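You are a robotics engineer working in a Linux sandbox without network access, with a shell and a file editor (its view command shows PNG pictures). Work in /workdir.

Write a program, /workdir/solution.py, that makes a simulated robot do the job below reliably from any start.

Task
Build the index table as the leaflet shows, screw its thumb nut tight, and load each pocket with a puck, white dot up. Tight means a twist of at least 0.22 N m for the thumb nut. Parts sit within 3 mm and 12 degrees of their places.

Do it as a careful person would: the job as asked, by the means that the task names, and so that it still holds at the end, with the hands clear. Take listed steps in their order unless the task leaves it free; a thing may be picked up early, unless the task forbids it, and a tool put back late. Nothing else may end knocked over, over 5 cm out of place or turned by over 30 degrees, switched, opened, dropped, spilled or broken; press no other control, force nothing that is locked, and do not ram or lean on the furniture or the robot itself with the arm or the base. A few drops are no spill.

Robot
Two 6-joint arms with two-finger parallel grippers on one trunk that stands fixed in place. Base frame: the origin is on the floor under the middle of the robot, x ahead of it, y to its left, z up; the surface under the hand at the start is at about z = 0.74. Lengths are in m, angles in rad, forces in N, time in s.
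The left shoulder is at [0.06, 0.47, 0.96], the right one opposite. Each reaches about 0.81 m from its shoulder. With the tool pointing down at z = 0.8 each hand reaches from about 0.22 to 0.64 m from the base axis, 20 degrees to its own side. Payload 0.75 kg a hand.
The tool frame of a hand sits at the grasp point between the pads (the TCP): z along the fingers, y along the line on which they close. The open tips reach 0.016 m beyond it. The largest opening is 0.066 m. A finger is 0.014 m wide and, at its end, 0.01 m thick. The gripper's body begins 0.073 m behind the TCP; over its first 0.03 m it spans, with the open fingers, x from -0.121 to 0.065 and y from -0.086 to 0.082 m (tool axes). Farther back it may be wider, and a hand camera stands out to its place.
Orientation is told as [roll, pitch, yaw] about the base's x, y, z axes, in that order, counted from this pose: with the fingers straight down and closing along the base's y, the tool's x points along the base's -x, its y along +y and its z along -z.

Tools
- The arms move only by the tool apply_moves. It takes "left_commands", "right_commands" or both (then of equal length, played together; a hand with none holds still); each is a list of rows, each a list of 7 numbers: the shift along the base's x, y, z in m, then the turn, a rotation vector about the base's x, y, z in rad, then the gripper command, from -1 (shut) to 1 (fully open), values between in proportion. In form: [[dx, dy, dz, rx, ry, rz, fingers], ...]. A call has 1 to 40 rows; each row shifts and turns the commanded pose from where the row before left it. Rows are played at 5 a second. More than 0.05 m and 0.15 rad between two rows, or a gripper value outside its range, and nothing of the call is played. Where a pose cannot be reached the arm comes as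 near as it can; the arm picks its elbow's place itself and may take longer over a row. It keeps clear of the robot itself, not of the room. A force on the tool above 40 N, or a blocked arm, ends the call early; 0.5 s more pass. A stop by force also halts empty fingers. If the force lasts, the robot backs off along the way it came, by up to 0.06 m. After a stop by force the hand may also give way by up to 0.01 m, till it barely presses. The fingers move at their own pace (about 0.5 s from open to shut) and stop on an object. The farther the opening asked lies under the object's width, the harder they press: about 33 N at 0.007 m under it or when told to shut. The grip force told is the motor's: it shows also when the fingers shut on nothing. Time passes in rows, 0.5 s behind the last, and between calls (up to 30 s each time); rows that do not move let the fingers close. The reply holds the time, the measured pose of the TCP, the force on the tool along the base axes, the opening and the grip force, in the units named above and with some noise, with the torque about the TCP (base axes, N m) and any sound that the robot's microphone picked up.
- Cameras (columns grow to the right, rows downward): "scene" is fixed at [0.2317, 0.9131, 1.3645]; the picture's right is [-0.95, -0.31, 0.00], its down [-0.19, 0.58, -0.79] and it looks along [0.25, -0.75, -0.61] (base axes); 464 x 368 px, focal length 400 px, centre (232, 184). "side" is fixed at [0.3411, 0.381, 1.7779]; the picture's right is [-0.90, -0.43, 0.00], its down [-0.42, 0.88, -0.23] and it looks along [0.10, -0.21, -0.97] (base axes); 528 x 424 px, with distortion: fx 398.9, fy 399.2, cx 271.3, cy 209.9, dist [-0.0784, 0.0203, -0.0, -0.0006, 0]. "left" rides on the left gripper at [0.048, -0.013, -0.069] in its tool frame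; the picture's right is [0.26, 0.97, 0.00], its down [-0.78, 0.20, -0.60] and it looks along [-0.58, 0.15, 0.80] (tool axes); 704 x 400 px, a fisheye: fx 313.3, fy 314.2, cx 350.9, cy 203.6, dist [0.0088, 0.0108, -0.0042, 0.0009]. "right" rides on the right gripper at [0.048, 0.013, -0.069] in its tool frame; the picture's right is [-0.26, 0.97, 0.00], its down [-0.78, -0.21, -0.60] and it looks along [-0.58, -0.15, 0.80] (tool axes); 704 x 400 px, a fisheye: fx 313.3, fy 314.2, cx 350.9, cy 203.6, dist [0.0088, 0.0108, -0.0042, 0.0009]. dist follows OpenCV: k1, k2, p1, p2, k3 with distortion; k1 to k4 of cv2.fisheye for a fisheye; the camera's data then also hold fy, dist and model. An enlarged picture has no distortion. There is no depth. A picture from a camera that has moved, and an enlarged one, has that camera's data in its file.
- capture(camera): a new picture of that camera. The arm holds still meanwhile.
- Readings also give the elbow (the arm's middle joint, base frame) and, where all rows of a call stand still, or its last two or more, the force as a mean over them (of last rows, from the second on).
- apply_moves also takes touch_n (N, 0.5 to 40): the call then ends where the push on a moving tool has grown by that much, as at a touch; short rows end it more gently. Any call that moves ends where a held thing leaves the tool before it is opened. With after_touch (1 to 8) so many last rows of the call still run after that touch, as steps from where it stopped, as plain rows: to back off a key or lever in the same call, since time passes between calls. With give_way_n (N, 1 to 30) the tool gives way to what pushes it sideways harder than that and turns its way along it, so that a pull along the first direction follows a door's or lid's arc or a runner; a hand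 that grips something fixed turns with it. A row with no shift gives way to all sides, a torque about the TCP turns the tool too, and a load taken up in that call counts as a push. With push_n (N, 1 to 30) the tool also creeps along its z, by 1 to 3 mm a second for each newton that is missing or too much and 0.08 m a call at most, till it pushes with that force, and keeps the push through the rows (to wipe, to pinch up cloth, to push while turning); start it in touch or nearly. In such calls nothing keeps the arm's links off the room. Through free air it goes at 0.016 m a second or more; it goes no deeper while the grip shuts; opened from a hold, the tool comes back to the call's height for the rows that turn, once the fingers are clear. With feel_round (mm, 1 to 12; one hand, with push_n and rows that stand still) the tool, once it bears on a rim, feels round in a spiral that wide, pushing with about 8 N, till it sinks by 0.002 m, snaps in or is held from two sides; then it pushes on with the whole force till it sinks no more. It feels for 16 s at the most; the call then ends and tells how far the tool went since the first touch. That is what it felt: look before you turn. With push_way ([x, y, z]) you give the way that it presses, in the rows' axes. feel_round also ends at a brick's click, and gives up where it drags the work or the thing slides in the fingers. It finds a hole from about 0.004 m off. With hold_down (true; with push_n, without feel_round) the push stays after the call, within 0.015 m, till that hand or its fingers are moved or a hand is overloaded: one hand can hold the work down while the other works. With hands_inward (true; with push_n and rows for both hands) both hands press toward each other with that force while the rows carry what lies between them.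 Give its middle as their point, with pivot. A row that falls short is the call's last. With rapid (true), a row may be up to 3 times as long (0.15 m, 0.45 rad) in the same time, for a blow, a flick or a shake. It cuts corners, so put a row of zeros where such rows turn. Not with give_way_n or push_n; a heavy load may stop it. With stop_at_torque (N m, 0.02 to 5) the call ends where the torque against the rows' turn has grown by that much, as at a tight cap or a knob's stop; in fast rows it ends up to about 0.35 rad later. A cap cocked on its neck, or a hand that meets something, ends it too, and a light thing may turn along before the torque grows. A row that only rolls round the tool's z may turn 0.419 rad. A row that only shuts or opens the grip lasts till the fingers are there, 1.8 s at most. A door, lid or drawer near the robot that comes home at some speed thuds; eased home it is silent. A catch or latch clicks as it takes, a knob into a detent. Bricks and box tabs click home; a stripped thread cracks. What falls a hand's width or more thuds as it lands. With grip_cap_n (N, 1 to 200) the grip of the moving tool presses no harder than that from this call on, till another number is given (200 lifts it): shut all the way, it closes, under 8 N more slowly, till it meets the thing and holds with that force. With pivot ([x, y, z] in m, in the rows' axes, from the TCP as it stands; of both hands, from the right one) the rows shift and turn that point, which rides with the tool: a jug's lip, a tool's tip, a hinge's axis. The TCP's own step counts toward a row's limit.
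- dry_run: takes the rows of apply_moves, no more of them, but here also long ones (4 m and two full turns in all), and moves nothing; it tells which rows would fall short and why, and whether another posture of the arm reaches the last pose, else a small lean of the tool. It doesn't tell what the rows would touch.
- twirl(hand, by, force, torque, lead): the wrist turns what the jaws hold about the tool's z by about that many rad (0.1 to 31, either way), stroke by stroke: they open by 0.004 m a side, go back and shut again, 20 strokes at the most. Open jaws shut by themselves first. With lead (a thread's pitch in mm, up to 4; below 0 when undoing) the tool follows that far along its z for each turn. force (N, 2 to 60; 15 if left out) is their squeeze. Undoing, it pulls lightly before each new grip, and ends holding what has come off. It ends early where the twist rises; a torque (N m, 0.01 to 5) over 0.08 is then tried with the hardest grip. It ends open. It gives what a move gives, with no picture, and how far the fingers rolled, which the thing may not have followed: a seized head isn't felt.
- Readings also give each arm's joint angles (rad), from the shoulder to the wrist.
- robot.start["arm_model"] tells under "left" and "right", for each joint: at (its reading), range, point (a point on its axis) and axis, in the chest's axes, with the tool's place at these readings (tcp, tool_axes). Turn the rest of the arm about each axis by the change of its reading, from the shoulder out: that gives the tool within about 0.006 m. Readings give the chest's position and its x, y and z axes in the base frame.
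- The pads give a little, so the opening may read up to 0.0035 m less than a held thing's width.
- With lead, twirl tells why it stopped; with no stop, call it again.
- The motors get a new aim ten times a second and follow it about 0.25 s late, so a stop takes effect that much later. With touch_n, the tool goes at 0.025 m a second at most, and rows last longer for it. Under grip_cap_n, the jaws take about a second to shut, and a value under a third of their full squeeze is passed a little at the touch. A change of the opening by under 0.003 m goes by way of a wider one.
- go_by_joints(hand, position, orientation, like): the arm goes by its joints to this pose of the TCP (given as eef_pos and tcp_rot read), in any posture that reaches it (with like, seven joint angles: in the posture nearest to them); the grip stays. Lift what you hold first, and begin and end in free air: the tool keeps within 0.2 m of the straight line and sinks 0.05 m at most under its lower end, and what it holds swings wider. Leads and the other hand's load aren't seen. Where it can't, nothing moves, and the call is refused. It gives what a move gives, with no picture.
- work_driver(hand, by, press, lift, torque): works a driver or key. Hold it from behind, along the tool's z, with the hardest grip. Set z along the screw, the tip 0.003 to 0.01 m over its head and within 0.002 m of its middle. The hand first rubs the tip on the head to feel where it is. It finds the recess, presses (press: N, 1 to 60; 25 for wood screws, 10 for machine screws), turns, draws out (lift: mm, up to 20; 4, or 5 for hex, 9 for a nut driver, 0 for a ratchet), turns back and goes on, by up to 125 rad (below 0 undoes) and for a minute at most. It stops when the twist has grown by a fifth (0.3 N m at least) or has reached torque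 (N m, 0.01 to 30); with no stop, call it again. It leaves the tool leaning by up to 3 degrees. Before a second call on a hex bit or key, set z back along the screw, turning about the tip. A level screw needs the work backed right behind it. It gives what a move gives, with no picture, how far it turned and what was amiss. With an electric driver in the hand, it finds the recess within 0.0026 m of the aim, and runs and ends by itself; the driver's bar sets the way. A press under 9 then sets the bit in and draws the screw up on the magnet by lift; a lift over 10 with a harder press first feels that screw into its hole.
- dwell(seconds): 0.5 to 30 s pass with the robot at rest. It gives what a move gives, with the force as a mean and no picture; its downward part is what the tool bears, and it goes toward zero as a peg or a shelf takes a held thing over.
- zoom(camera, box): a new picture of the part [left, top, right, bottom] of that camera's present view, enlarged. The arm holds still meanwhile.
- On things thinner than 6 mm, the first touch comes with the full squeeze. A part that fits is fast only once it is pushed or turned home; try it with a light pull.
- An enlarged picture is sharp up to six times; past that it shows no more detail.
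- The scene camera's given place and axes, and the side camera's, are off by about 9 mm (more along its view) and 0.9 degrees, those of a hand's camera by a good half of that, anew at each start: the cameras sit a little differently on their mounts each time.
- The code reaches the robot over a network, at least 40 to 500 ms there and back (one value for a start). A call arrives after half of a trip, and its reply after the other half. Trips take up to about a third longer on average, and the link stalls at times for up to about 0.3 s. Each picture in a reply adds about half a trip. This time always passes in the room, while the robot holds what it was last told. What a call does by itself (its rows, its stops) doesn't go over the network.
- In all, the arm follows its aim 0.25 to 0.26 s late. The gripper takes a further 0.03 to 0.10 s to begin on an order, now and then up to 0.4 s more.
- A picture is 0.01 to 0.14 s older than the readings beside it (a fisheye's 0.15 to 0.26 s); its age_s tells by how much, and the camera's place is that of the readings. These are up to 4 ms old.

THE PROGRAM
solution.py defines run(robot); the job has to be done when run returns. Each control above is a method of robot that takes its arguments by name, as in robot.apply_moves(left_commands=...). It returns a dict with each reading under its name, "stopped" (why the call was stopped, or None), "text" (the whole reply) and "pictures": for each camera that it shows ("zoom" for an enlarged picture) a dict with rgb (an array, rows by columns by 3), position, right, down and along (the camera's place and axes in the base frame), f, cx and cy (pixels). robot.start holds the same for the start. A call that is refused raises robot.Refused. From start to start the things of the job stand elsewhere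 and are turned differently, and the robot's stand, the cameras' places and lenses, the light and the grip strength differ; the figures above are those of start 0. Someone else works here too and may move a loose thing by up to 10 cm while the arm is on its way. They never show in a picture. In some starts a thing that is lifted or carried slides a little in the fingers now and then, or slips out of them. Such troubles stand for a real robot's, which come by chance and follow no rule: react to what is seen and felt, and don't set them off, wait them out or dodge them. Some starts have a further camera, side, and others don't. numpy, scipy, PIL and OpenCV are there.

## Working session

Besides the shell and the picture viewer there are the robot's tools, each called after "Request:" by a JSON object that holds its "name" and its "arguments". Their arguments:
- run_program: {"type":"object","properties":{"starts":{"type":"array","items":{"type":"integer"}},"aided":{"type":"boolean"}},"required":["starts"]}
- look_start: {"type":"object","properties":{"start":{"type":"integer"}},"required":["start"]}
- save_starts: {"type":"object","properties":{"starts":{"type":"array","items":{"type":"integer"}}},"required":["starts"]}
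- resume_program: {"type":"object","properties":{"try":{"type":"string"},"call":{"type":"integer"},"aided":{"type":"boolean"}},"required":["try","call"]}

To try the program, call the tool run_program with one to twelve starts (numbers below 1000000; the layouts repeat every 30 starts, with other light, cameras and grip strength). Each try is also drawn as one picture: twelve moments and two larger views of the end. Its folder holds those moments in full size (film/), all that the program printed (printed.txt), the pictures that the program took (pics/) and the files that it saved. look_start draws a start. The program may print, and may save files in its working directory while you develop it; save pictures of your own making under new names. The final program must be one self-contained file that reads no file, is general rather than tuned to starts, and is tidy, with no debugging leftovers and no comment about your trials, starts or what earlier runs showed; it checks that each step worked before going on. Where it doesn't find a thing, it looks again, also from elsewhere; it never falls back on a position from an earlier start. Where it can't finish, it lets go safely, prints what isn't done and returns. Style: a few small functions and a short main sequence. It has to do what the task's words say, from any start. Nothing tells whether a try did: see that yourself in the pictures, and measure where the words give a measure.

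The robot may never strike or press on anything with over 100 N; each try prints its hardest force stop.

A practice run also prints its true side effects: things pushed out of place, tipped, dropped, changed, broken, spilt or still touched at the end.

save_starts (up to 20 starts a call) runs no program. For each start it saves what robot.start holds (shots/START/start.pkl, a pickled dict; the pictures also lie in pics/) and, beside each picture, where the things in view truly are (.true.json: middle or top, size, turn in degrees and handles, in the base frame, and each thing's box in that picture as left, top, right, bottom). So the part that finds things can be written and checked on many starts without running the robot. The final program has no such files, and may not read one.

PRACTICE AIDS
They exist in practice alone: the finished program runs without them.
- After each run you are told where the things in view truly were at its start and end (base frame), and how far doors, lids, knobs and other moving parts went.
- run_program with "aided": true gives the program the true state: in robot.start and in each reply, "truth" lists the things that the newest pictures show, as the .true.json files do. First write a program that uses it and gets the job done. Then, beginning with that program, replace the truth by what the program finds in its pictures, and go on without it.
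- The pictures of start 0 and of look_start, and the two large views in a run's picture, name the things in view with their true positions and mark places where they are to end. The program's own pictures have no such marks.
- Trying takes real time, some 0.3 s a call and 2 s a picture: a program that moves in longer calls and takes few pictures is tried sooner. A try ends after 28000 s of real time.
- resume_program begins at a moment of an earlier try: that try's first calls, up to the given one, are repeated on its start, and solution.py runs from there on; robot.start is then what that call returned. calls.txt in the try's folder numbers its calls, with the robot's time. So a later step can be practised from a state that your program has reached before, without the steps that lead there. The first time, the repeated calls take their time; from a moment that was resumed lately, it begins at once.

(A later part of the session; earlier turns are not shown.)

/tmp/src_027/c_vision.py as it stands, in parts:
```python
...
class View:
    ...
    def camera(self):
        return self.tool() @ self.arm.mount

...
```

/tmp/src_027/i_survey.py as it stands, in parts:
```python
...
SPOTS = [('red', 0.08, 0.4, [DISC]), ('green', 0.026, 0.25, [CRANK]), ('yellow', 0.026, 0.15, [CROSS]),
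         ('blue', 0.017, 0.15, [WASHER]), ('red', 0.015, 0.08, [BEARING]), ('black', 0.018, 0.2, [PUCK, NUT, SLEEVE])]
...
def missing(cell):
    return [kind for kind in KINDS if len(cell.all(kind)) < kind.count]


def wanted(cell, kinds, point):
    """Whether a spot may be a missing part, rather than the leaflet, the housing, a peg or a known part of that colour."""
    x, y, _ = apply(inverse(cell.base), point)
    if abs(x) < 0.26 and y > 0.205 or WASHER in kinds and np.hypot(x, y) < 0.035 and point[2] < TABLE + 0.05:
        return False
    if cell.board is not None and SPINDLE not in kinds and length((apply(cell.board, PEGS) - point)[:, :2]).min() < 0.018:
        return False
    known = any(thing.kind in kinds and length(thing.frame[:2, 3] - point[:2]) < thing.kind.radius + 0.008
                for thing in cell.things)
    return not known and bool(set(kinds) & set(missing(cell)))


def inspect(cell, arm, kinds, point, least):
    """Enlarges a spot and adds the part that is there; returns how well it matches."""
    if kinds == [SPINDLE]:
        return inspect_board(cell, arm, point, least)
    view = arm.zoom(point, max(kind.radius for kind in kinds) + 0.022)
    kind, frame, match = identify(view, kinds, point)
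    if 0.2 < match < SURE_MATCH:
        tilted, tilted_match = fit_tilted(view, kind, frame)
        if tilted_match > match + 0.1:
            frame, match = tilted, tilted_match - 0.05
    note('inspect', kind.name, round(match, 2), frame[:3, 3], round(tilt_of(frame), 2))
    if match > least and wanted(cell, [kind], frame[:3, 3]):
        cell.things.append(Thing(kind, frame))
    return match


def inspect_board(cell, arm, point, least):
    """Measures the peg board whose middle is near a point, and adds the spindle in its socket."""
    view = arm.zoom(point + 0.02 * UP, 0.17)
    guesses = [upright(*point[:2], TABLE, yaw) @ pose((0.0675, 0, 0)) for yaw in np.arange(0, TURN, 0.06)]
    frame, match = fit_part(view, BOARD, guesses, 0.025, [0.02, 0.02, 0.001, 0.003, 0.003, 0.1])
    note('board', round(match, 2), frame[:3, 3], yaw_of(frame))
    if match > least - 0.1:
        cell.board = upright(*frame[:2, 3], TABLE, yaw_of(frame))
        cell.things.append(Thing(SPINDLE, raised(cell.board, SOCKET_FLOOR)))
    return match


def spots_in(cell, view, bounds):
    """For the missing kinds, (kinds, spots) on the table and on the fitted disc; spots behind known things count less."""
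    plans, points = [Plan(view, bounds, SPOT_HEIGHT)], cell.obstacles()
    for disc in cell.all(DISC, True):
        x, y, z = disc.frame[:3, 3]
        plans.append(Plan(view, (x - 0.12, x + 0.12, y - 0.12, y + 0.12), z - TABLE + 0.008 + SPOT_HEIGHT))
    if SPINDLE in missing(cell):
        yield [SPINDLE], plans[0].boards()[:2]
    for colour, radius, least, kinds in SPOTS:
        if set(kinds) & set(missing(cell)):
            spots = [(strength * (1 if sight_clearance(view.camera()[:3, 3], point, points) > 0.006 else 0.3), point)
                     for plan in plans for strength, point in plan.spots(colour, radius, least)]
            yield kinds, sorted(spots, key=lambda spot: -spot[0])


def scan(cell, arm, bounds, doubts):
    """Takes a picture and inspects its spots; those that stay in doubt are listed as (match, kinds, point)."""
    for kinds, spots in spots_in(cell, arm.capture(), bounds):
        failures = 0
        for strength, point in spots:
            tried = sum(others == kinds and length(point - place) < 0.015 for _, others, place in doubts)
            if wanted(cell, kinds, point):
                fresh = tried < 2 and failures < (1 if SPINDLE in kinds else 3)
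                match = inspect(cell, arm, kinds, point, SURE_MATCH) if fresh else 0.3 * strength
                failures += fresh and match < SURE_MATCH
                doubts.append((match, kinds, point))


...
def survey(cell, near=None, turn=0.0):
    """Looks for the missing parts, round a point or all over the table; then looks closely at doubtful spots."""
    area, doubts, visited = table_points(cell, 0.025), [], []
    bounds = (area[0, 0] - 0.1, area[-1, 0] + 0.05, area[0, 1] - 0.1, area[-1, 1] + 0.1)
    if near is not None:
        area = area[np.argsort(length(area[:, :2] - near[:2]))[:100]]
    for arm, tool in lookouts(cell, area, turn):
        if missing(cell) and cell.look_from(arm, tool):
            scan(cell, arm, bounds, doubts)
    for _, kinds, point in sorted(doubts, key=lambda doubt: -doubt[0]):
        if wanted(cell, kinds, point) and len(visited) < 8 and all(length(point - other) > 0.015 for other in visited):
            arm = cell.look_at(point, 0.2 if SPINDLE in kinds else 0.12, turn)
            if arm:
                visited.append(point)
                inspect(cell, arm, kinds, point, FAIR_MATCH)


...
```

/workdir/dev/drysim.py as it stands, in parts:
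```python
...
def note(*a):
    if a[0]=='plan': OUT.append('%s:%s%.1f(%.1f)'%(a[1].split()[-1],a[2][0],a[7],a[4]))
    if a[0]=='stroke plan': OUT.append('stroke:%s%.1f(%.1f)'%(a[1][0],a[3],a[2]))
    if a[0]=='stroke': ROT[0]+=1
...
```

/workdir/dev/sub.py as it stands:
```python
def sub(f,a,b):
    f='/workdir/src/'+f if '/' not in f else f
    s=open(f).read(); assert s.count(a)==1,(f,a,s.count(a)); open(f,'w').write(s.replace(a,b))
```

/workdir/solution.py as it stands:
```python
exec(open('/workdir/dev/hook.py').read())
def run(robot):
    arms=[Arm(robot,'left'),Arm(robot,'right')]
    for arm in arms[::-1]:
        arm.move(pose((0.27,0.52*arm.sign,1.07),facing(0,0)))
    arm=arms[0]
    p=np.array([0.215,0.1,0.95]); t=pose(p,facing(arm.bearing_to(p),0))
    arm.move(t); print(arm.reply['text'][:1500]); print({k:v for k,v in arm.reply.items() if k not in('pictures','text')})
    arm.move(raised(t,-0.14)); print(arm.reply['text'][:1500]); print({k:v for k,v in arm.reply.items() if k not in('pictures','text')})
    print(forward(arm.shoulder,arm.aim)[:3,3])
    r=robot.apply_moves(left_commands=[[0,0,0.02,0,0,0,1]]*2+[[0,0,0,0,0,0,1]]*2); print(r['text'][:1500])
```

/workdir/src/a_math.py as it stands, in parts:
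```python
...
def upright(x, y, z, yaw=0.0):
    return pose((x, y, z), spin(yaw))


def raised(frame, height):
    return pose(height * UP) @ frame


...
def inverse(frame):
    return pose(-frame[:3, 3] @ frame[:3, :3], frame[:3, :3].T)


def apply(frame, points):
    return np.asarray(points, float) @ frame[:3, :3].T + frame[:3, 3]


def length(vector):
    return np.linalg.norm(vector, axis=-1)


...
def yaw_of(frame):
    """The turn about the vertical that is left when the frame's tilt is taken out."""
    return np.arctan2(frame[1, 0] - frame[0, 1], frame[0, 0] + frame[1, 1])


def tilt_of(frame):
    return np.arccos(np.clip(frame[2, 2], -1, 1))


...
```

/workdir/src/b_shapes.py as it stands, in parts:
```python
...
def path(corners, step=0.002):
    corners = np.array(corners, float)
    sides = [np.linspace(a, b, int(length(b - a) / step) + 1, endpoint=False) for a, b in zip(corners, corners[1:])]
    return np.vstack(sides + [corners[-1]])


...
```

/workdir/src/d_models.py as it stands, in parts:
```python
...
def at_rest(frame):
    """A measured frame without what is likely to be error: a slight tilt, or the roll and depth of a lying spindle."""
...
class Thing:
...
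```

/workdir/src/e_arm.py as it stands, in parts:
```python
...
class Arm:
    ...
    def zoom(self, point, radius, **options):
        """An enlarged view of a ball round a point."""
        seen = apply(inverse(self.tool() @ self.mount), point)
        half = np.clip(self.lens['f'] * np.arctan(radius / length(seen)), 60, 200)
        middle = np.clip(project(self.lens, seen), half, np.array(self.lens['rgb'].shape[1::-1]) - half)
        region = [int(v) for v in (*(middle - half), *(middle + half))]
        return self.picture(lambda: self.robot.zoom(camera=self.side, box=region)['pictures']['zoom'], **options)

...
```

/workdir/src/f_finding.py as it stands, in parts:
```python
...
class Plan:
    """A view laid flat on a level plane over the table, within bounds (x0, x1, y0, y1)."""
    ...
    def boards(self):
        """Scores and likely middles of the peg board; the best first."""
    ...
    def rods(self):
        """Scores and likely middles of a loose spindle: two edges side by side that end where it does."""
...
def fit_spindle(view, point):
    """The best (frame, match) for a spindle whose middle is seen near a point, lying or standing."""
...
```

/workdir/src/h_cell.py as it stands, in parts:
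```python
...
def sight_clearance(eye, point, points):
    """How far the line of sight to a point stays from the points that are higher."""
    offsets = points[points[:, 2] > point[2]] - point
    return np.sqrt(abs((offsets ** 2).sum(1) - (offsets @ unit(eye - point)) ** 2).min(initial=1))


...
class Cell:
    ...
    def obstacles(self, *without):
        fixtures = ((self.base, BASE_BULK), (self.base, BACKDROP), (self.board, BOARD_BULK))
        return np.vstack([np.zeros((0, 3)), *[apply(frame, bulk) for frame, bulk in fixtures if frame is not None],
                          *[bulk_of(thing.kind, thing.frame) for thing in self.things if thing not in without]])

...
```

```bash
cd /workdir; ls runs | tail -20; for s in 14 35; do echo "=== $s"; grep -v "^\[[0-9]*\]   " runs/027_start$s/notes.txt | cut -c1-190 | tail -60; done
```

```text
025_start3
025_start4
025_start5
025_start7
025_start9
026_start0
027_start10
027_start11
027_start12
027_start13
027_start14
027_start15
027_start16
027_start17
027_start18
027_start19
027_start35
027_start8
028_start11
029_start11
=== 14
the spindle is no longer where it was
[559] board 0.16 [0.2265 0.0220 0.7400] -1.580643436051813
[562] board 0.33 [0.6301 -0.0720 0.7401] -1.6555059082608734
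[567] board 0.22 [0.6477 0.6925 0.7400] 2.004242585877008
[569] board 0.41 [0.6313 -0.0663 0.7400] -1.6280698506206224
[573] board 0.16 [0.7259 0.6967 0.7400] 0.7016273448679273
[576] board 0.38 [0.2313 -0.0117 0.7399] -1.4578235314159347
[580] board 0.31 [0.7851 0.6893 0.7399] 0.029633148639869718
[584] board 0.29 [0.7000 0.3118 0.7400] 1.4902718571273639
[589] board 0.24 [0.7901 0.7010 0.7399] 0.11915359663195359
[592] board 0.28 [0.2486 0.5667 0.7400] -0.27336361110120894
[602] board 0.16 [0.2240 0.0778 0.7400] -1.5795728894579733
[605] board 0.18 [0.2606 0.0513 0.7400] -1.338654481678757
[608] board 0.35 [0.6297 -0.0721 0.7400] -1.658201784599659
[611] board 0.22 [0.7363 -0.0838 0.7398] 2.4629830518833606
[614] board 0.28 [0.2436 0.1580 0.7401] 1.3429131761340765
[617] board 0.54 [0.6306 -0.0678 0.7404] -1.6465741704875239
[617] plan spindle right cost 8.83 17.78 lean 0.92 [0.2803 0.0584 0.7400]
[620] measure spindle 0.26 [12.8 -0.9 -1.6 -36.5 -8.4 37.9]
the spindle is no longer where it was
[626] board 0.18 [0.2274 0.1389 0.7398] 1.5602949122954428
[629] board 0.34 [0.6300 -0.0721 0.7400] -1.6570475099972837
[633] board 0.21 [0.6309 0.6850 0.7399] 1.8523993122850522
[636] board 0.47 [0.6310 -0.0667 0.7400] -1.648973366482208
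[636] plan spindle right cost 12.56 18.03 lean 0.85 [0.2803 0.0584 0.7400]
[640] measure spindle 0.22 [-7.3 -3.6 6.7 -21.8 -24.3 -28.1]
the spindle is no longer where it was
[647] board 0.17 [0.2264 0.0062 0.7400] -1.5787936233594235
[651] board 0.35 [0.6300 -0.0720 0.7401] -1.6562168535924011
[655] board 0.22 [0.6242 0.6921 0.7399] 2.2137742407810888
[658] board 0.4 [0.6309 -0.0664 0.7402] -1.628071182945061
[660] board 0.16 [0.7304 0.6956 0.7400] 0.6557390553522289
[663] board 0.36 [0.2284 -0.0101 0.7399] -1.4998312634262785
[667] board 0.31 [0.7843 0.6893 0.7398] 0.028204213675579095
[671] board 0.12 [0.2786 0.5858 0.7400] -1.2817302538808617
[675] board 0.26 [0.7956 0.7012 0.7399] 0.1145339850311651
[679] board 0.29 [0.2475 0.5536 0.7401] -0.318677123428226
[689] board 0.41 [0.6292 -0.0663 0.7398] -1.3642242537227531
[692] board 0.22 [0.2622 0.0703 0.7400] 0.03774276201814475
[696] board 0.36 [0.6298 -0.0717 0.7400] -1.6575886281790113
[700] board 0.25 [0.7149 -0.1043 0.7400] 2.828694810814086
[703] board 0.34 [0.2415 0.1265 0.7400] 1.270767931933729
[705] board 0.53 [0.6307 -0.0677 0.7395] -1.6485749609504126
[705] plan spindle right cost 10.33 19.28 lean 0.92 [0.2803 0.0584 0.7400]
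[708] measure spindle 0.21 [14.6 5.0 0.5 1.4 10.7 -151.2]
the spindle is no longer where it was
[715] board 0.17 [0.2265 0.0210 0.7400] -1.580041260703767
[718] board 0.35 [0.6302 -0.0720 0.7401] -1.6530307932281842
[723] board 0.22 [0.6488 0.6908 0.7400] 1.9214360674571198
[726] board 0.46 [0.6310 -0.0670 0.7398] -1.6491728359771485
[726] plan spindle right cost 14.05 19.53 lean 0.85 [0.2803 0.0584 0.7400]
[731] measure spindle 0.26 [7.8 -1.2 4.1 -11.2 -44.2 -36.5]
the spindle is no longer where it was
[737] board 0.17 [0.2280 0.1749 0.7400] 1.5620886481163374
[740] board 0.34 [0.6300 -0.0720 0.7400] -1.654607658963076
[745] board 0.23 [0.6489 0.6923 0.7400] 2.0448446105496734
[748] board 0.46 [0.6309 -0.0665 0.7399] -1.6490456634544381
NOT DONE the spindle is not fitted ['spindle', 'drive crank', 'geneva cross', 'spacer sleeve', 'index disc', 'clamp washer', 'thumb nut', 'work puck', 'work puck', 'work puck', 'work puck']
FINISHED False
[752] == checkpoint end real 3404 s cpu 846 s sim 2019 s
=== 35
[444] plan spindle right cost 2.31 2.31 lean 0.6 [0.4994 0.0655 0.7570]
[449] measure spindle 0.7 [-2.6 -2.0 -1.6 -2.4 19.1 -1.7]
[453] pick spindle [1.0 -0.1 0.5 3.7 -3.0 -0.2]
[457] held spindle [0.70 0.70 0.70 0.70] [-2.7 0.3 -0.3 1.9 20.4 -0.2] gap 0.011
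[462] held spindle [0.72 0.72 0.72 0.63] [-0.4 0.3 -1.0 1.4 -0.8 -0.1] gap 0.011
[474] measure spindle 0.63 [0.1 -0.7 1.8 8.4 -9.5 -61.4]
[474] == checkpoint spindle real 2155 s cpu 427 s sim 1083 s
[474] plan drive crank right cost 3.69 3.69 lean 0.5 [0.4996 0.0155 0.7800]
[478] measure drive crank 0.82 [0.8 1.7 -0.7 7.6 -3.2 0.2]
[482] pick drive crank [-0.6 -0.4 0.6 0.7 5.3 0.0]
[486] held drive crank [0.84 0.84 0.84 0.84] [-0.1 0.2 0.3 -5.0 -17.8 -8.1] gap 0.0196
[490] held drive crank [0.80 0.80 0.80 0.80] [-0.2 0.2 -0.2 -2.8 11.2 5.5] gap 0.0196
[508] measure drive crank 0.81 [0.7 -0.0 -1.2 2.3 -3.1 -6.1]
[508] == checkpoint drive crank real 2232 s cpu 437 s sim 1149 s
[508] plan geneva cross left cost inf inf lean 0.3 [0.4994 0.0655 0.7850]
[512] measure geneva cross 0.77 [-0.2 -0.8 -0.9 -21.6 14.8 -5.3]
[512] plan geneva cross left cost 17.84 17.84 lean 0.85 [0.4994 0.0655 0.7850]
[516] measure geneva cross 0.85 [-1.4 -0.8 1.4 10.4 1.0 -1.3]
[521] pick geneva cross [0.8 0.3 0.7 4.1 -4.4 -1.1]
[524] held geneva cross [0.81 0.81 0.81 0.81] [1.9 0.5 0.0 14.0 -83.6 9.5] gap 0.0239
[525] !! stopped in row 3 (left hand): the force on the tool passed its limit at 40 N (the readings are from after the stop); the commanded pose is now the measured one None []
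the left arm was stopped: stopped in row 3 (left hand): the force on the tool passed its limit at 40 N (the readings are from after the stop); the commanded pose is now the measured one
[526] !! stopped in row 5 (left hand): the held thing left the tool; the commanded pose is now the measured one None []
the left arm was stopped: stopped in row 5 (left hand): the held thing left the tool; the commanded pose is now the measured one
[532] inspect geneva cross 0.87 [0.6184 0.0268 0.7402] 0.02
[533] inspect thumb nut 0.25 [0.2464 0.0482 0.7392] 0.0
[534] inspect thumb nut 0.15 [0.5778 0.0525 0.7624] 0.0
[535] inspect work puck 0.0 [0.6049 0.0005 0.7531] 0.0
[538] inspect thumb nut 0.46 [0.5058 0.0574 0.7354] 0.0
[539] inspect work puck 0.02 [0.5605 0.0064 0.7425] 0.0
[544] inspect spacer sleeve 0.19 [0.6208 -0.0023 0.7401] 0.0
[545] inspect thumb nut 0.39 [0.5121 0.0052 0.7338] 0.0
[546] inspect thumb nut 0.48 [0.5010 0.0882 0.7330] 0.0
[549] inspect thumb nut 0.39 [0.5060 0.0577 0.7427] 0.18
[551] inspect thumb nut 0.23 [0.5039 0.0613 0.7468] 0.0
[553] inspect thumb nut 0.08 [0.5221 -0.0094 0.7300] 0.0
[555] inspect thumb nut 0.15 [0.2292 0.0242 0.7435] 0.0
[557] inspect work puck 0.03 [0.6113 -0.0043 0.7396] 0.01
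[559] inspect thumb nut 0.06 [0.5844 0.0360 0.7385] 0.0
[562] inspect thumb nut 0.02 [0.4864 0.0071 0.7539] 0.01
[565] inspect work puck 0.18 [0.5668 0.0051 0.7477] 0.01
[565] plan geneva cross left cost inf inf lean 0.3 [0.4994 0.0655 0.7850]
[568] measure geneva cross 0.86 [-1.5 -0.2 1.1 -10.6 13.3 -5.1]
[568] plan geneva cross left cost inf inf lean 0.3 [0.4994 0.0655 0.7850]
[570] measure geneva cross 0.85 [0.4 -0.1 -0.2 -0.8 0.5 -1.4]
[570] plan geneva cross left cost inf inf lean 0.3 [0.4994 0.0655 0.7850]
[572] measure geneva cross 0.88 [0.7 -2.3 0.4 -9.4 -2.6 1.7]
[572] plan geneva cross left cost inf inf lean 0.3 [0.4994 0.0655 0.7850]
[575] measure geneva cross 0.87 [-0.9 2.4 -0.4 8.0 1.9 -0.9]
[575] plan geneva cross left cost inf inf lean 0.3 [0.4994 0.0655 0.7850]
[577] measure geneva cross 0.86 [-0.2 -0.2 0.1 0.8 0.2 -0.6]
[577] plan geneva cross left cost inf inf lean 0.3 [0.4994 0.0655 0.7850]
[579] measure geneva cross 0.87 [0.1 0.1 0.0 -0.3 0.5 0.7]
[579] plan geneva cross left cost inf inf lean 0.3 [0.4994 0.0655 0.7850]
[582] measure geneva cross 0.88 [-0.1 -0.2 -0.2 0.1 0.2 -0.5]
[582] plan geneva cross left cost inf inf lean 0.3 [0.4994 0.0655 0.7850]
[585] measure geneva cross 0.86 [0.2 -0.0 -0.0 -0.5 0.0 0.1]
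NOT DONE the geneva cross is not fitted ['geneva cross', 'spacer sleeve', 'index disc', 'clamp washer', 'thumb nut', 'work puck', 'work puck', 'work puck', 'work puck']
FINISHED False
[589] == checkpoint end real 2574 s cpu 542 s sim 1378 s
```

```bash
cd /workdir; grep -v "^\[[0-9]*\]   " runs/027_start14/notes.txt | cut -c1-190 | sed -n 1,200p | grep -v inspect | head -70; echo ======; grep -v "^\[[0-9]*\]   " runs/027_start35/notes.txt | cut -c1-190 | grep -v "inspect\|board" | head -70
```

```text
[51] calibrated [1.3000 0.5000 1.1000 2.0000 0.9000 0.9000 0.4000 4.8000 2.0000 0.4000 2.0000 1.3000 3.2000 1.6000 1.2000 3.4000 1.2000 3.3000 1.6000]
[55] board 0.73 [0.6313 -0.0655 0.7402] -1.6330671297448738
[98] == checkpoint surveyed real 593 s cpu 92 s sim 207 s
[98] room drive crank 0.93 0.9 -0.0004 0.0
[98] room geneva cross 0.24 0.24 -0.001 0.0
[98] room spacer sleeve 0.79 2.05 -0.0003 0.0
[101] measure spacer sleeve 0.85 [1.5 -1.0 -0.3 9.3 -1.0 0.0]
[111] pick spacer sleeve [-0.0 0.7 -0.2 -1.0 -1.0 1.5]
[114] held spacer sleeve [0.84 0.84 0.84 0.84] [-0.8 0.3 0.8 -2.0 1.3 0.0] gap 0.0261
[117] held spacer sleeve [0.77 0.77 0.77 0.77] [0.1 0.2 -0.1 -5.2 0.4 0.0] gap 0.0261
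[123] measure spacer sleeve 0.79 [2.9 4.4 0.0 -0.6 -1.0 -0.0]
[123] room index disc 0.01 0.01 0.0026 0.0
[123] room clamp washer 1.03 0.99 0.0015 0.29
[127] measure clamp washer 0.77 [-0.7 -2.6 2.5 -6.3 9.0 -50.6]
[133] pick clamp washer [0.2 -0.2 0.8 8.0 4.9 -2.7]
[137] held clamp washer [0.82 0.82 0.82 0.82] [0.1 -0.2 0.6 37.9 -2.0 -0.0] gap 0.0322
[139] held clamp washer [0.87 0.87 0.87 0.87] [-0.0 -0.3 -0.1 32.5 3.0 -0.0] gap 0.0322
[145] measure clamp washer 0.84 [-0.7 -2.1 -0.1 -0.4 5.7 0.0]
[145] room thumb nut 0.0 0.0 0.0026 0.0
[145] room work puck 0.51 inf 0.0008 0.0
[150] measure work puck 0.01 [16.3 1.6 1.1 0.2 -4.3 -0.1]
the work puck is no longer where it was
[157] room work puck 0.01 0.03 0.0022 0.0
[157] room work puck 0.01 0.01 0.0004 0.0
[157] room work puck 0.01 0.01 0.0007 0.0
[157] == checkpoint room real 844 s cpu 129 s sim 350 s
[157] plan ball bearing left cost 0.11 0.11 lean 0.0 [0.5103 0.2103 0.7700]
[161] measure ball bearing 0.76 [4.4 3.1 -5.8 1.2 -3.5 0.4]
[161] plan ball bearing left cost 0.13 0.13 lean 0.0 [0.5103 0.2103 0.7700]
[165] measure ball bearing 0.75 [-0.0 0.2 -0.2 -0.3 -4.3 -0.3]
[171] pick ball bearing [-0.5 -0.1 0.9 2.2 0.4 2.4]
[175] held ball bearing [0.69 0.69 0.69 0.69] [-0.6 0.3 0.7 1.8 -5.7 -0.0] gap 0.0338
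[179] held ball bearing [0.77 0.77 0.77 0.77] [-0.2 0.3 0.3 -3.5 19.7 0.0] gap 0.0338
[190] measure ball bearing 0.77 [-0.2 -0.3 -0.1 -9.1 -6.9 0.0]
[190] == checkpoint ball bearing real 957 s cpu 138 s sim 413 s
[190] plan spindle right cost 3.43 8.91 lean 0.85 [0.2803 0.0584 0.7400]
[194] measure spindle 0.67 [1.9 -2.4 -0.7 0.0 9.3 -34.8]
[198] pick spindle [0.9 -0.2 -0.5 -0.5 0.2 -0.9]
the spindle is not in the hand
the spindle is not in the hand
the spindle is not in the hand
the spindle is not in the hand
[213] board 0.18 [0.2262 -0.0029 0.7400] -1.5798547709164403
[217] board 0.36 [0.6294 -0.0717 0.7400] -1.6599702531007479
[222] board 0.11 [0.6708 0.6891 0.7400] 1.9582656145308748
[225] board 0.45 [0.6315 -0.0671 0.7400] -1.6486556875498484
[228] board 0.38 [0.2282 -0.0193 0.7399] -1.4985809657522262
[230] board 0.16 [0.7242 0.7023 0.7400] 0.7304979762028769
[234] board 0.32 [0.7833 0.6893 0.7400] 0.030964073159645045
[238] board 0.35 [0.7366 0.1491 0.7401] -1.129426338200696
[241] board 0.26 [0.7954 0.7018 0.7399] 0.1269594869024958
[244] board 0.29 [0.2478 0.5652 0.7401] -0.2676506509752074
[255] board 0.16 [0.2243 0.0745 0.7400] -1.5798467773385334
[258] board 0.2 [0.2523 0.1837 0.7400] 1.3809465948455495
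[261] board 0.33 [0.6307 -0.0729 0.7401] -1.6491000874745032
[265] board 0.21 [0.7355 -0.1017 0.7400] 2.773630921764194
[268] board 0.34 [0.2417 0.1283 0.7400] 1.2748550455412921
[272] board 0.28 [0.6612 0.1822 0.7399] -1.774584308234787
[275] board 0.4 [0.2232 -0.0451 0.7400] -1.4784030877042473
[278] board 0.4 [0.6306 -0.0665 0.7402] -1.6280752180849745
[280] board 0.2 [0.7593 0.7086 0.7400] 0.1952063121119565
[282] board 0.33 [0.2191 0.6739 0.7402] 1.617082436667625
[284] board 0.22 [0.7698 0.6983 0.7398] 0.04590756133274881
[288] board 0.29 [0.7063 -0.1008 0.7401] 2.802641526831672
[292] board 0.4 [0.2230 -0.0071 0.7400] -1.4891910197733558
[295] board 0.46 [0.6308 -0.0675 0.7401] -1.645727312725381
[298] board 0.17 [0.8168 0.6593 0.7400] -0.5345434065892581
[302] board 0.21 [0.2586 0.6390 0.7400] 1.3790095862592406
[305] board 0.35 [0.5922 0.7464 0.7400] 2.833561573872811
[308] board 0.23 [0.7692 0.6966 0.7401] 0.2485559522204649
======
[53] calibrated [1.1000 2.0000 0.9000 0.6000 1.3000 1.9000 1.2000 1.2000 1.8000 1.0000 1.7000 1.3000 1.4000 2.6000 1.6000 2.0000 0.9000 1.9000 1.7000]
[310] == checkpoint surveyed real 1688 s cpu 344 s sim 743 s
[310] room drive crank 0.01 0.01 0.002 0.01
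[310] room geneva cross 8.68 inf -0.0042 0.03
[313] measure geneva cross 0.82 [-2.8 -3.2 5.8 3.1 23.4 -1.0]
[316] measure geneva cross 0.76 [0.0 0.3 0.0 -2.8 -0.8 1.7]
[322] pick geneva cross [0.1 0.6 0.0 1.2 1.3 6.1]
[326] held geneva cross [0.39 0.78 0.78 0.78] [5.0 0.3 -0.5 5.7 -242.9 8.1] gap 0.024
the geneva cross has turned in the hand
[327] !! stopped in row 4 (left hand): the force on the tool passed its limit at 40 N (the readings are from after the stop); the commanded pose is now the measured one None []
the left arm was stopped: stopped in row 4 (left hand): the force on the tool passed its limit at 40 N (the readings are from after the stop); the commanded pose is now the measured one
[328] !! stopped in row 5 (left hand): the held thing left the tool; the commanded pose is now the measured one None []
the left arm was stopped: stopped in row 5 (left hand): the held thing left the tool; the commanded pose is now the measured one
[365] room index disc 0.01 0.01 0.0014 0.0
[365] room clamp washer 0.01 0.01 0.0146 0.0
[369] measure clamp washer 0.79 [-1.2 0.7 0.8 0.1 -2.1 -0.1]
[373] pick clamp washer [0.5 0.9 -0.4 7.7 2.3 -1.3]
[377] held clamp washer [0.82 0.82 0.82 0.82] [-0.9 0.2 0.7 12.4 8.3 -0.0] gap 0.0329
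[380] held clamp washer [0.84 0.84 0.84 0.84] [-0.1 0.2 0.0 13.1 -0.6 0.0] gap 0.0329
[386] measure clamp washer 0.79 [-1.9 -1.7 -0.4 7.3 4.1 -0.0]
[386] room thumb nut 0.01 0.01 0.0019 0.0
[386] room work puck 0.01 0.01 0.0038 0.0
[386] room work puck 0.01 0.01 0.0004 0.0
[386] room work puck 0.01 0.01 0.0009 0.0
[386] room work puck 0.01 0.01 0.0005 0.0
[386] == checkpoint room real 1932 s cpu 410 s sim 899 s
[386] plan ball bearing right cost 0.8 3.19 lean 0.2 [0.2843 0.0330 0.7400]
[390] measure ball bearing 0.77 [-1.1 -0.8 3.2 2.9 5.9 0.3]
[395] pick ball bearing [0.7 0.4 1.0 1.4 -4.7 -1.6]
[399] held ball bearing [0.77 0.77 0.77 0.77] [-1.0 0.2 1.1 8.5 0.4 -0.0] gap 0.0339
[402] held ball bearing [0.79 0.79 0.79 0.79] [-0.0 0.2 -0.1 3.1 0.1 -0.0] gap 0.0335
[410] held ball bearing [0.83 0.83 0.83 0.83] [0.1 0.2 0.1 8.5 -0.8 -0.0] gap 0.0335
[414] measure ball bearing 0.79 [-1.5 2.1 1.4 7.6 1.7 0.0]
[414] plan ball bearing left cost 0.57 0.57 lean 0.1 [0.4994 0.0655 0.7700]
[418] measure ball bearing 0.7 [0.8 -0.1 -2.6 -28.1 5.5 2.2]
[424] pick ball bearing [-0.3 0.6 -0.1 1.1 0.5 -1.8]
[427] held ball bearing [0.72 0.72 0.72 0.72] [0.0 0.4 0.8 1.2 6.7 0.0] gap 0.0338
[430] held ball bearing [0.77 0.78 0.77 0.77] [-0.2 0.3 0.1 -2.2 4.6 0.0] gap 0.0338
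[444] measure ball bearing 0.75 [0.1 -0.5 0.2 -3.4 -3.1 -0.1]
[444] == checkpoint ball bearing real 2082 s cpu 424 s sim 1021 s
[444] plan spindle right cost 2.31 2.31 lean 0.6 [0.4994 0.0655 0.7570]
[449] measure spindle 0.7 [-2.6 -2.0 -1.6 -2.4 19.1 -1.7]
[453] pick spindle [1.0 -0.1 0.5 3.7 -3.0 -0.2]
[457] held spindle [0.70 0.70 0.70 0.70] [-2.7 0.3 -0.3 1.9 20.4 -0.2] gap 0.011
[462] held spindle [0.72 0.72 0.72 0.63] [-0.4 0.3 -1.0 1.4 -0.8 -0.1] gap 0.011
[474] measure spindle 0.63 [0.1 -0.7 1.8 8.4 -9.5 -61.4]
[474] == checkpoint spindle real 2155 s cpu 427 s sim 1083 s
[474] plan drive crank right cost 3.69 3.69 lean 0.5 [0.4996 0.0155 0.7800]
[478] measure drive crank 0.82 [0.8 1.7 -0.7 7.6 -3.2 0.2]
[482] pick drive crank [-0.6 -0.4 0.6 0.7 5.3 0.0]
[486] held drive crank [0.84 0.84 0.84 0.84] [-0.1 0.2 0.3 -5.0 -17.8 -8.1] gap 0.0196
[490] held drive crank [0.80 0.80 0.80 0.80] [-0.2 0.2 -0.2 -2.8 11.2 5.5] gap 0.0196
[508] measure drive crank 0.81 [0.7 -0.0 -1.2 2.3 -3.1 -6.1]
[508] == checkpoint drive crank real 2232 s cpu 437 s sim 1149 s
[508] plan geneva cross left cost inf inf lean 0.3 [0.4994 0.0655 0.7850]
[512] measure geneva cross 0.77 [-0.2 -0.8 -0.9 -21.6 14.8 -5.3]
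[512] plan geneva cross left cost 17.84 17.84 lean 0.85 [0.4994 0.0655 0.7850]
[516] measure geneva cross 0.85 [-1.4 -0.8 1.4 10.4 1.0 -1.3]
[521] pick geneva cross [0.8 0.3 0.7 4.1 -4.4 -1.1]
[524] held geneva cross [0.81 0.81 0.81 0.81] [1.9 0.5 0.0 14.0 -83.6 9.5] gap 0.0239
[525] !! stopped in row 3 (left hand): the force on the tool passed its limit at 40 N (the readings are from after the stop); the commanded pose is now the measured one None []
the left arm was stopped: stopped in row 3 (left hand): the force on the tool passed its limit at 40 N (the readings are from after the stop); the commanded pose is now the measured one
[526] !! stopped in row 5 (left hand): the held thing left the tool; the commanded pose is now the measured one None []
the left arm was stopped: stopped in row 5 (left hand): the held thing left the tool; the commanded pose is now the measured one
[565] plan geneva cross left cost inf inf lean 0.3 [0.4994 0.0655 0.7850]
[568] measure geneva cross 0.86 [-1.5 -0.2 1.1 -10.6 13.3 -5.1]
[568] plan geneva cross left cost inf inf lean 0.3 [0.4994 0.0655 0.7850]
[570] measure geneva cross 0.85 [0.4 -0.1 -0.2 -0.8 0.5 -1.4]
[570] plan geneva cross left cost inf inf lean 0.3 [0.4994 0.0655 0.7850]
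[572] measure geneva cross 0.88 [0.7 -2.3 0.4 -9.4 -2.6 1.7]
```

```bash
cd /workdir; cat dev/sub.py; cat dev/drysim.py; cat dev/cells.py; cat dev/build.py
```

```text
def sub(f,a,b):
    f='/workdir/src/'+f if '/' not in f else f
    s=open(f).read(); assert s.count(a)==1,(f,a,s.count(a)); open(f,'w').write(s.replace(a,b))
"""the whole sequence on true layouts with ideal arms: checks plans, ways and clearances"""
exec(open('/workdir/dev/off.py').read())
L=pickle.load(open('/workdir/dev/layouts.pkl','rb'))
class R: start=pickle.load(open('/workdir/shots/9/start.pkl','rb'))
KN={k.name:k for k in KINDS}; OUT=[]; C=[None]; WORST=[]; TGT=[None]; ROT=[0]
def note(*a):
    if a[0]=='plan': OUT.append('%s:%s%.1f(%.1f)'%(a[1].split()[-1],a[2][0],a[7],a[4]))
    if a[0]=='stroke plan': OUT.append('stroke:%s%.1f(%.1f)'%(a[1][0],a[3],a[2]))
    if a[0]=='stroke': ROT[0]+=1
checkpoint=lambda *a:None
def drive(s,goals,touching=False,force=0,rest=True,**o):
    c=C[0]; who=[sys._getframe(k).f_code.co_name for k in (1,2,3)]
    pts=c.obstacles(c.held,TGT[0])
    for q in goals:
        t=forward(s.shoulder,q); r=hand_clearance(t,s.gap,pts)+.004
        if c.held and 'go' in who: r=min(r,part_clearance(c.held.kind,raised(t@c.hold,.003),pts)+.003)
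        lim=(q<LOWEST-.03).any() or (q>HIGHEST+.03).any()
        if (r<0.001 and 'dip' not in who) or lim: WORST.append((round(float(r),4),lim and q.round(2).tolist(),who[1:],OUT[-1:] ))
    if 'orbit' in who and force==1.0: s.tw=getattr(s,'tw',0)+abs(yaw_of(forward(s.shoulder,goals[-1])@inverse(s.tool())))
    s.joints=goals[-1]
Arm.drive=drive; Arm.play=lambda *a,**k:None; Arm.push=lambda s:0; Arm.twist=lambda s:.1 if s.tw<38 else .6
def grip(s,o): s.opening=o; s.gap=o or TGT[0].kind.width
Arm.grip=grip
measure=lambda arm,kind,frame,heights=0:frame; measure_held=lambda *a:True
_ap=approach
def approach(cell,arm,thing,hand):
    TGT[0]=None; r=_ap(cell,arm,thing,hand); TGT[0]=thing; return r
_sa=set_aside
def set_aside(cell,thing): OUT.append('aside:'+thing.kind.name); return _sa(cell,thing)
calibrate=lambda c:None; search=lambda c:None
for n in map(int,sys.argv[1:]):
    l=L[n]; cell=C[0]=Cell(R); cell.base=upright(*l['base'],TABLE,-np.pi/2); t=time.time(); OUT.clear(); WORST.clear(); ROT[0]=0
    for th in l['things']:
        c=th['centre']; yaw=np.radians(th['yaw'])
        if th['name']=='peg board': cell.board=upright(c[0],c[1],TABLE,yaw)@pose((.0675,0,0))
        elif th['name'] in KN:
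            k=KN[th['name']]; f=upright(c[0],c[1],c[2]-k.height/2,yaw)
            if k is CRANK: f=f@pose((-.0085,0,0))
            cell.things.append(Thing(k,f))
    steps=[k for k in KINDS for _ in range(k.count)]
    try: build(cell,steps); TGT[0]=None; clear_hands(cell)
    except Trouble as e: OUT.append('FAIL '+str(e))
    print(n,' '.join(OUT),'strokes',ROT[0],'%ds'%(time.time()-t),flush=True)
    seen=set()
    for w in sorted(WORST,key=lambda w:w[0]):
        key=str(w[2:])
        if key not in seen: seen.add(key); print('    ',w)
exec(open('/workdir/dev/off.py').read())
import re
KN={k.name:k for k in KINDS}
def rundir(run): return sorted(glob.glob(f'/workdir/runs/{run}*'))[-1]
def cell_from(run,call=None):
    ck=pickle.load(open(rundir(run)+'/ckpt.pkl','rb')); s=ck[call or max(ck)]
    cell=Cell.__new__(Cell); cell.arms=[]
    for d in s['arms']:
        a=Arm.__new__(Arm); a.__dict__.update(d); cell.arms.append(a)
    cell.base,cell.board,cell.hold=s['base'],s['board'],s['hold']; cell.things=[Thing(KN[n],f,x) for n,f,x in s['things']]
    cell.working=None if s['working'] is None else cell.arms[s['working']]; cell.held=None; cell.mishaps=[]
    return cell
def notes(run):
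    out=[]
    for l in open(rundir(run)+'/notes.txt'):
        m=re.match(r'\[(\d+)\] (.*)',l)
        if m: out.append((int(m[1]),m[2]))
    return out
"""writes the final solution.py from the sources, without the development calls"""
import glob,re,sys
text=''.join(open(f).read() for f in sorted(glob.glob('/workdir/src/[a-z]_*.py')))
text=''.join(l for l in text.splitlines(True) if not re.match(r'\s*(note|checkpoint)\(',l))
text=re.sub(r'\n{4,}','\n\n\n',text)
assert 'note(' not in text and 'checkpoint(' not in text
compile(text,'solution.py','exec')
open(sys.argv[1] if len(sys.argv)>1 else '/workdir/solution.py','w').write(text)
print(len(text.splitlines()),'lines')
```

```bash
cd /workdir; sed -n 1,140p runs/027_start35/notes.txt | cut -c1-150 | awk 'NR<110'; grep -h surveyed runs/027_*/notes.txt
```

```text
[53] calibrated [1.1000 2.0000 0.9000 0.6000 1.3000 1.9000 1.2000 1.2000 1.8000 1.0000 1.7000 1.3000 1.4000 2.6000 1.6000 2.0000 0.9000 1.9000 1.7000]
[58] board 0.59 [0.4648 -0.2699 0.7398] -2.1811504496646785
[59] inspect index disc 0.6 [0.5507 0.2303 0.7411] 0.01
[60] inspect drive crank 0.84 [0.3530 0.0914 0.7420] 0.01
[61] inspect geneva cross 0.73 [0.6224 0.0164 0.7358] 0.03
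[62] inspect clamp washer 0.79 [0.3294 -0.2401 0.7546] 0.0
[63] inspect ball bearing 0.8 [0.5225 -0.0747 0.7357] 0.0
[64] inspect work puck 0.79 [0.4154 0.3076 0.7438] 0.0
[65] inspect work puck 0.84 [0.3419 0.2030 0.7404] 0.0
[66] inspect spacer sleeve 0.3 [0.5523 0.3305 0.7401] 0.79
[67] inspect spacer sleeve 0.59 [0.4654 -0.2707 0.7508] 0.0
[68] inspect work puck 0.1 [0.3569 0.0746 0.7360] 0.0
[73] inspect index disc 0.89 [0.5506 0.2280 0.7414] 0.0
[74] inspect thumb nut 0.81 [0.3063 -0.1080 0.7419] 0.0
[75] inspect work puck 0.78 [0.3169 -0.0442 0.7409] 0.0
[76] inspect thumb nut 0.38 [0.5154 -0.0886 0.7475] 0.0
[77] inspect spacer sleeve 0.33 [0.4882 -0.0057 0.7396] 0.0
[78] inspect spacer sleeve 0.28 [0.5672 0.0093 0.7396] 0.0
[82] board 0.26 [0.3055 -0.1205 0.7400] 0.08557649757633701
[83] inspect spacer sleeve 0.43 [0.3215 -0.0161 0.7441] 0.71
[84] inspect thumb nut 0.3 [0.4549 -0.3140 0.7424] 0.0
[85] inspect thumb nut 0.31 [0.2349 -0.3566 0.7357] 0.0
[89] board 0.15 [0.2187 -0.0238 0.7400] -1.5622576092097982
[90] inspect spacer sleeve 0.45 [0.4655 -0.2735 0.7339] 0.0
[91] inspect thumb nut 0.36 [0.2942 0.1256 0.7437] 0.72
[93] inspect work puck 0.05 [0.5586 -0.0543 0.7620] 0.01
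[97] board 0.3 [0.2313 0.1341 0.7401] 1.3233655787747975
[98] inspect thumb nut 0.22 [0.4220 0.2025 0.7379] 0.0
[99] inspect thumb nut 0.31 [0.5347 -0.1617 0.7402] 0.0
[100] inspect work puck 0.09 [0.4998 -0.2107 0.7365] 0.0
[105] board 0.17 [0.5348 -0.1674 0.7400] 1.5768075571187168
[109] board 0.24 [0.7795 0.5572 0.7401] 0.08004660536392864
[110] inspect thumb nut 0.44 [0.5361 -0.1289 0.7495] 0.01
[111] inspect spacer sleeve 0.09 [0.4844 0.1659 0.7437] 0.0
[112] inspect thumb nut 0.32 [0.5785 0.0413 0.7418] 0.59
[115] board 0.12 [0.2030 0.5448 0.7400] 2.0792599783389885
[116] inspect work puck 0.89 [0.3980 0.4260 0.7405] 0.0
[117] inspect spacer sleeve 0.49 [0.5430 -0.1540 0.7371] 0.0
[118] inspect thumb nut 0.31 [0.5253 -0.0794 0.7229] 0.02
[119] inspect work puck 0 [0.2354 0.6045 0.7400] 0.0
[123] board 0.29 [0.8030 0.5532 0.7401] 0.05191546090753217
[124] inspect thumb nut 0.37 [0.5919 0.0185 0.7437] 0.55
[125] inspect spacer sleeve 0.23 [0.2384 0.1180 0.7407] 0.0
[126] inspect thumb nut 0.29 [0.5644 0.0097 0.7388] 0.0
[129] board 0.21 [0.2363 0.4761 0.7401] 1.401449850733151
[130] inspect work puck 0.0 [0.2290 0.4873 0.7392] 0.0
[131] inspect spacer sleeve 0.54 [0.3216 -0.2302 0.7431] 0.0
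[135] board 0.09 [0.7515 0.5453 0.7400] 0.03946020912582258
[136] inspect thumb nut 0.27 [0.6009 0.0368 0.7333] 0.0
[137] inspect thumb nut 0.02 [0.6628 0.5644 0.7544] 0.0
[138] inspect thumb nut 0.38 [0.6004 0.5459 0.7465] 0.61
[142] inspect spacer sleeve 0.39 [0.4642 -0.2721 0.7496] 0.01
[145] board 0.65 [0.4656 -0.2720 0.7405] -2.181055145278717
[148] inspect spacer sleeve 0.49 [0.3205 -0.2364 0.7406] 0.0
[152] inspect work puck 0.01 [0.5358 -0.1356 0.7521] 0.0
[155] inspect work puck 0.0 [0.3175 -0.0061 0.7547] 0.0
[158] inspect thumb nut 0.26 [0.5185 -0.0800 0.7331] 0.0
[161] inspect thumb nut 0.08 [0.5923 0.0312 0.7394] 0.0
[164] inspect work puck 0.0 [0.3134 0.1277 0.7406] 0.0
[167] inspect thumb nut 0.13 [0.2459 0.4088 0.7395] 0.0
[168] inspect spacer sleeve 0.28 [0.6083 0.0387 0.7354] 0.0
[171] inspect spacer sleeve 0.19 [0.2362 -0.1741 0.7406] 0.0
[172] inspect spacer sleeve 0.17 [0.2358 -0.0637 0.7403] 0.0
[173] inspect work puck 0 [0.3209 -0.2250 0.7400] 0.0
[176] inspect spacer sleeve 0.08 [0.4857 0.1632 0.7419] 0.0
[177] inspect thumb nut 0.27 [0.5798 0.0397 0.7406] 0.52
[178] inspect spacer sleeve 0.15 [0.2444 -0.1111 0.7404] 0.0
[182] inspect thumb nut 0.34 [0.5223 -0.0592 0.7440] 0.01
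[183] inspect thumb nut 0.34 [0.5869 0.0555 0.7477] 0.43
[184] inspect spacer sleeve 0.2 [0.7496 0.5603 0.7427] 0.0
[189] inspect thumb nut 0.37 [0.4100 0.3470 0.7436] 0.69
[190] inspect spacer sleeve 0.12 [0.2428 0.1442 0.7535] 0.0
[191] inspect thumb nut 0.35 [0.5103 -0.0802 0.7451] 0.0
[195] inspect thumb nut 0.34 [0.2930 0.0236 0.7446] 0.23
[196] inspect spacer sleeve 0.24 [0.2375 -0.2342 0.7395] 0.0
[197] inspect work puck 0.01 [0.3336 -0.2482 0.7499] 0.0
[201] inspect thumb nut 0.22 [0.4166 0.1693 0.7367] 0.0
[202] inspect spacer sleeve 0.13 [0.2370 -0.5488 0.7533] 0.0
[203] inspect spacer sleeve 0.2 [0.2251 -0.1824 0.7406] 0.01
[207] inspect spacer sleeve 0.43 [0.4645 -0.2760 0.7482] 0.0
[208] inspect thumb nut 0.41 [0.5190 -0.0824 0.7328] 0.0
[209] inspect thumb nut 0.38 [0.4914 -0.0081 0.7381] 0.0
[213] inspect work puck 0.24 [0.5693 0.0150 0.7396] 0.0
[216] inspect spacer sleeve 0.37 [0.4639 -0.2718 0.7465] 0.27
[219] inspect thumb nut 0.29 [0.5186 -0.0807 0.7338] 0.0
[222] inspect work puck 0.18 [0.4881 0.0017 0.7538] 0.0
[225] inspect work puck 0.01 [0.4203 0.3489 0.7404] 0.0
[227] inspect thumb nut 0.22 [0.5751 0.0359 0.7540] 0.0
[231] inspect thumb nut 0.26 [0.5203 -0.0801 0.7322] 0.0
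[234] inspect work puck 0.0 [0.3169 0.0446 0.7547] 0.0
[237] inspect thumb nut 0.09 [0.5976 0.0313 0.7356] 0.0
[241] inspect work puck 0.21 [0.4105 0.3418 0.7385] 0.0
[242] inspect spacer sleeve 0.12 [0.2389 0.1341 0.7396] 0.0
[243] inspect spacer sleeve 0.12 [0.2422 0.2031 0.7529] 0.0
[247] inspect thumb nut 0.22 [0.4215 0.1685 0.7379] 0.0
[248] inspect spacer sleeve 0.13 [0.2370 -0.5454 0.7394] 0.0
[249] inspect spacer sleeve 0.2 [0.2239 -0.1825 0.7403] 0.01
[256] inspect work puck 0.22 [0.5663 0.0136 0.7402] 0.0
[257] inspect thumb nut 0.06 [0.6047 0.1818 0.7358] 0.0
[261] inspect spacer sleeve 0.4 [0.4658 -0.2769 0.7265] 0.03
[262] inspect thumb nut 0.11 [0.2478 -0.4308 0.7398] 0.0
[266] inspect thumb nut 0.31 [0.5142 -0.0566 0.7487] 0.0
[267] inspect spacer sleeve 0.32 [0.5389 0.0178 0.7549] 0.0
[268] inspect thumb nut 0.45 [0.5862 0.5453 0.7479] 0.63
[271] inspect spacer sleeve 0.17 [0.2353 0.3686 0.7418] 0.0
[272] inspect spacer sleeve 0.2 [0.2348 0.4390 0.7406] 0.0
[273] inspect work puck 0 [0.2429 0.5610 0.7400] 0.0
[276] inspect thumb nut 0.53 [0.5241 -0.0635 0.7394] 0.0
[277] inspect thumb nut 0.28 [0.5897 0.0448 0.7449] 0.0
[84] == checkpoint surveyed real 516 s cpu 77 s sim 214 s
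[128] == checkpoint surveyed real 840 s cpu 150 s sim 315 s
[89] == checkpoint surveyed real 464 s cpu 67 s sim 185 s
[107] == checkpoint surveyed real 783 s cpu 147 s sim 320 s
[98] == checkpoint surveyed real 593 s cpu 92 s sim 207 s
[89] == checkpoint surveyed real 516 s cpu 75 s sim 190 s
[110] == checkpoint surveyed real 719 s cpu 121 s sim 263 s
[81] == checkpoint surveyed real 429 s cpu 60 s sim 190 s
[120] == checkpoint surveyed real 816 s cpu 148 s sim 324 s
[73] == checkpoint surveyed real 407 s cpu 62 s sim 169 s
[310] == checkpoint surveyed real 1688 s cpu 344 s sim 743 s
```

```bash
cd /workdir; cp -r src /tmp/src_pre030; cat > /tmp/e1.py <<'EOF'
import sys; sys.path.insert(0,'/workdir/dev')
from sub import sub
# ---- survey
sub('i_survey.py','''    """Whether a spot may be a missing part, rather than the leaflet, the housing, a peg or a known part of that colour."""
    x, y, _ = apply(inverse(cell.base), point)
    if abs(x) < 0.26 and y > 0.205 or WASHER in kinds and np.hypot(x, y) < 0.035 and point[2] < TABLE + 0.05:
        return False
    if cell.board is not None and SPINDLE not in kinds and length((apply(cell.board, PEGS) - point)[:, :2]).min() < 0.018:
        return False
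    known = any(thing.kind in kinds and length(thing.frame[:2, 3] - point[:2]) < thing.kind.radius + 0.008
                for thing in cell.things)
    return not known and bool(set(kinds) & set(missing(cell)))
''','''    """Whether a spot may be a missing thing, rather than the leaflet, the housing, a peg or a known thing like it."""
    x, y, _ = apply(inverse(cell.base), point)
    if abs(x) < 0.26 and y > 0.205 or WASHER in kinds and np.hypot(x, y) < 0.035 and point[2] < TABLE + 0.05:
        return False
    to_pegs = np.ones(3) if cell.board is None else length((apply(cell.board, PEGS) - point)[:, :2])
    if BOARD in kinds:
        return SPINDLE in missing(cell) and to_pegs[1] > 0.025
    known = any(thing.kind in kinds and length(thing.frame[:2, 3] - point[:2]) < thing.kind.radius + 0.008
                for thing in cell.things)
    return not known and (SPINDLE in kinds or to_pegs.min() > 0.018) and bool(set(kinds) & set(missing(cell)))
''')
sub('i_survey.py','''    if kinds == [SPINDLE]:
        return inspect_board(cell, arm, point, least)
''','''    if BOARD in kinds:
        return inspect_board(cell, arm, point, least)
    if SPINDLE in kinds:
        return inspect_spindle(cell, arm, point, least)
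''')
sub('i_survey.py','''    if match > least - 0.1:
        cell.board = upright(*frame[:2, 3], TABLE, yaw_of(frame))
        cell.things.append(Thing(SPINDLE, raised(cell.board, SOCKET_FLOOR)))
    return match
''','''    if match > least - 0.1 * (cell.board is None):
        cell.board = upright(*frame[:2, 3], TABLE, yaw_of(frame))
        cell.things.append(Thing(SPINDLE, raised(cell.board, SOCKET_FLOOR)))
    return match


def inspect_spindle(cell, arm, point, least):
    """Adds the spindle if it lies or stands near a point."""
    frame, match = fit_spindle(arm.zoom(point, 0.085), point)
    note('spindle', round(match, 2), apply(frame, SPINDLE.height / 2 * UP), round(tilt_of(frame), 2))
    if match > min(least, 0.65):
        cell.things.append(Thing(SPINDLE, at_rest(frame)))
    return match
''')
sub('i_survey.py','''    plans, points = [Plan(view, bounds, SPOT_HEIGHT)], cell.obstacles()
    for disc in cell.all(DISC, True):
        x, y, z = disc.frame[:3, 3]
        plans.append(Plan(view, (x - 0.12, x + 0.12, y - 0.12, y + 0.12), z - TABLE + 0.008 + SPOT_HEIGHT))
    if SPINDLE in missing(cell):
        yield [SPINDLE], plans[0].boards()[:2]
    for colour, radius, least, kinds in SPOTS:
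        if set(kinds) & set(missing(cell)):
            spots = [(strength * (1 if sight_clearance(view.camera()[:3, 3], point, points) > 0.006 else 0.3), point)
                     for plan in plans for strength, point in plan.spots(colour, radius, least)]
            yield kinds, sorted(spots, key=lambda spot: -spot[0])
''','''    plans, points, eye = [Plan(view, bounds, SPOT_HEIGHT)], cell.obstacles(), view.camera()[:3, 3]
    for disc in cell.all(DISC, True):
        x, y, z = disc.frame[:3, 3]
        plans.append(Plan(view, (x - 0.12, x + 0.12, y - 0.12, y + 0.12), z - TABLE + 0.008 + SPOT_HEIGHT))

    def ranked(spots):
        spots = [(strength * (1 if sight_clearance(eye, point, points) > 0.006 else 0.3), point) for strength, point in spots]
        return sorted(spots, key=lambda spot: -spot[0])

    if SPINDLE in missing(cell) and cell.board is not None:
        socket = apply(cell.board, 0.06 * UP)
        yield [SPINDLE], ranked(plans[0].rods()) + [(1, socket)] * bool(view.sees(socket))
    if SPINDLE in missing(cell):
        yield [BOARD], plans[0].boards()[:2]
    for colour, radius, least, kinds in SPOTS:
        if set(kinds) & set(missing(cell)):
            yield kinds, ranked([spot for plan in plans for spot in plan.spots(colour, radius, least)])
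''')
sub('i_survey.py',"(1 if SPINDLE in kinds else 3)","(1 if BOARD in kinds else 3)")
sub('i_survey.py',"0.2 if SPINDLE in kinds else 0.12","0.2 if {BOARD, SPINDLE} & set(kinds) else 0.12")
EOF
python3 /tmp/e1.py; grep -n "sees" src/*.py
```

```text
src/g_calib.py:22:    """The tool's frame as the camera sees it, from the edges of the open fingers."""
src/g_calib.py:32:    """The base's frame as the camera sees it, if it is within reach of where it is thought to be."""
src/i_survey.py:80:        yield [SPINDLE], ranked(plans[0].rods()) + [(1, socket)] * bool(view.sees(socket))
```

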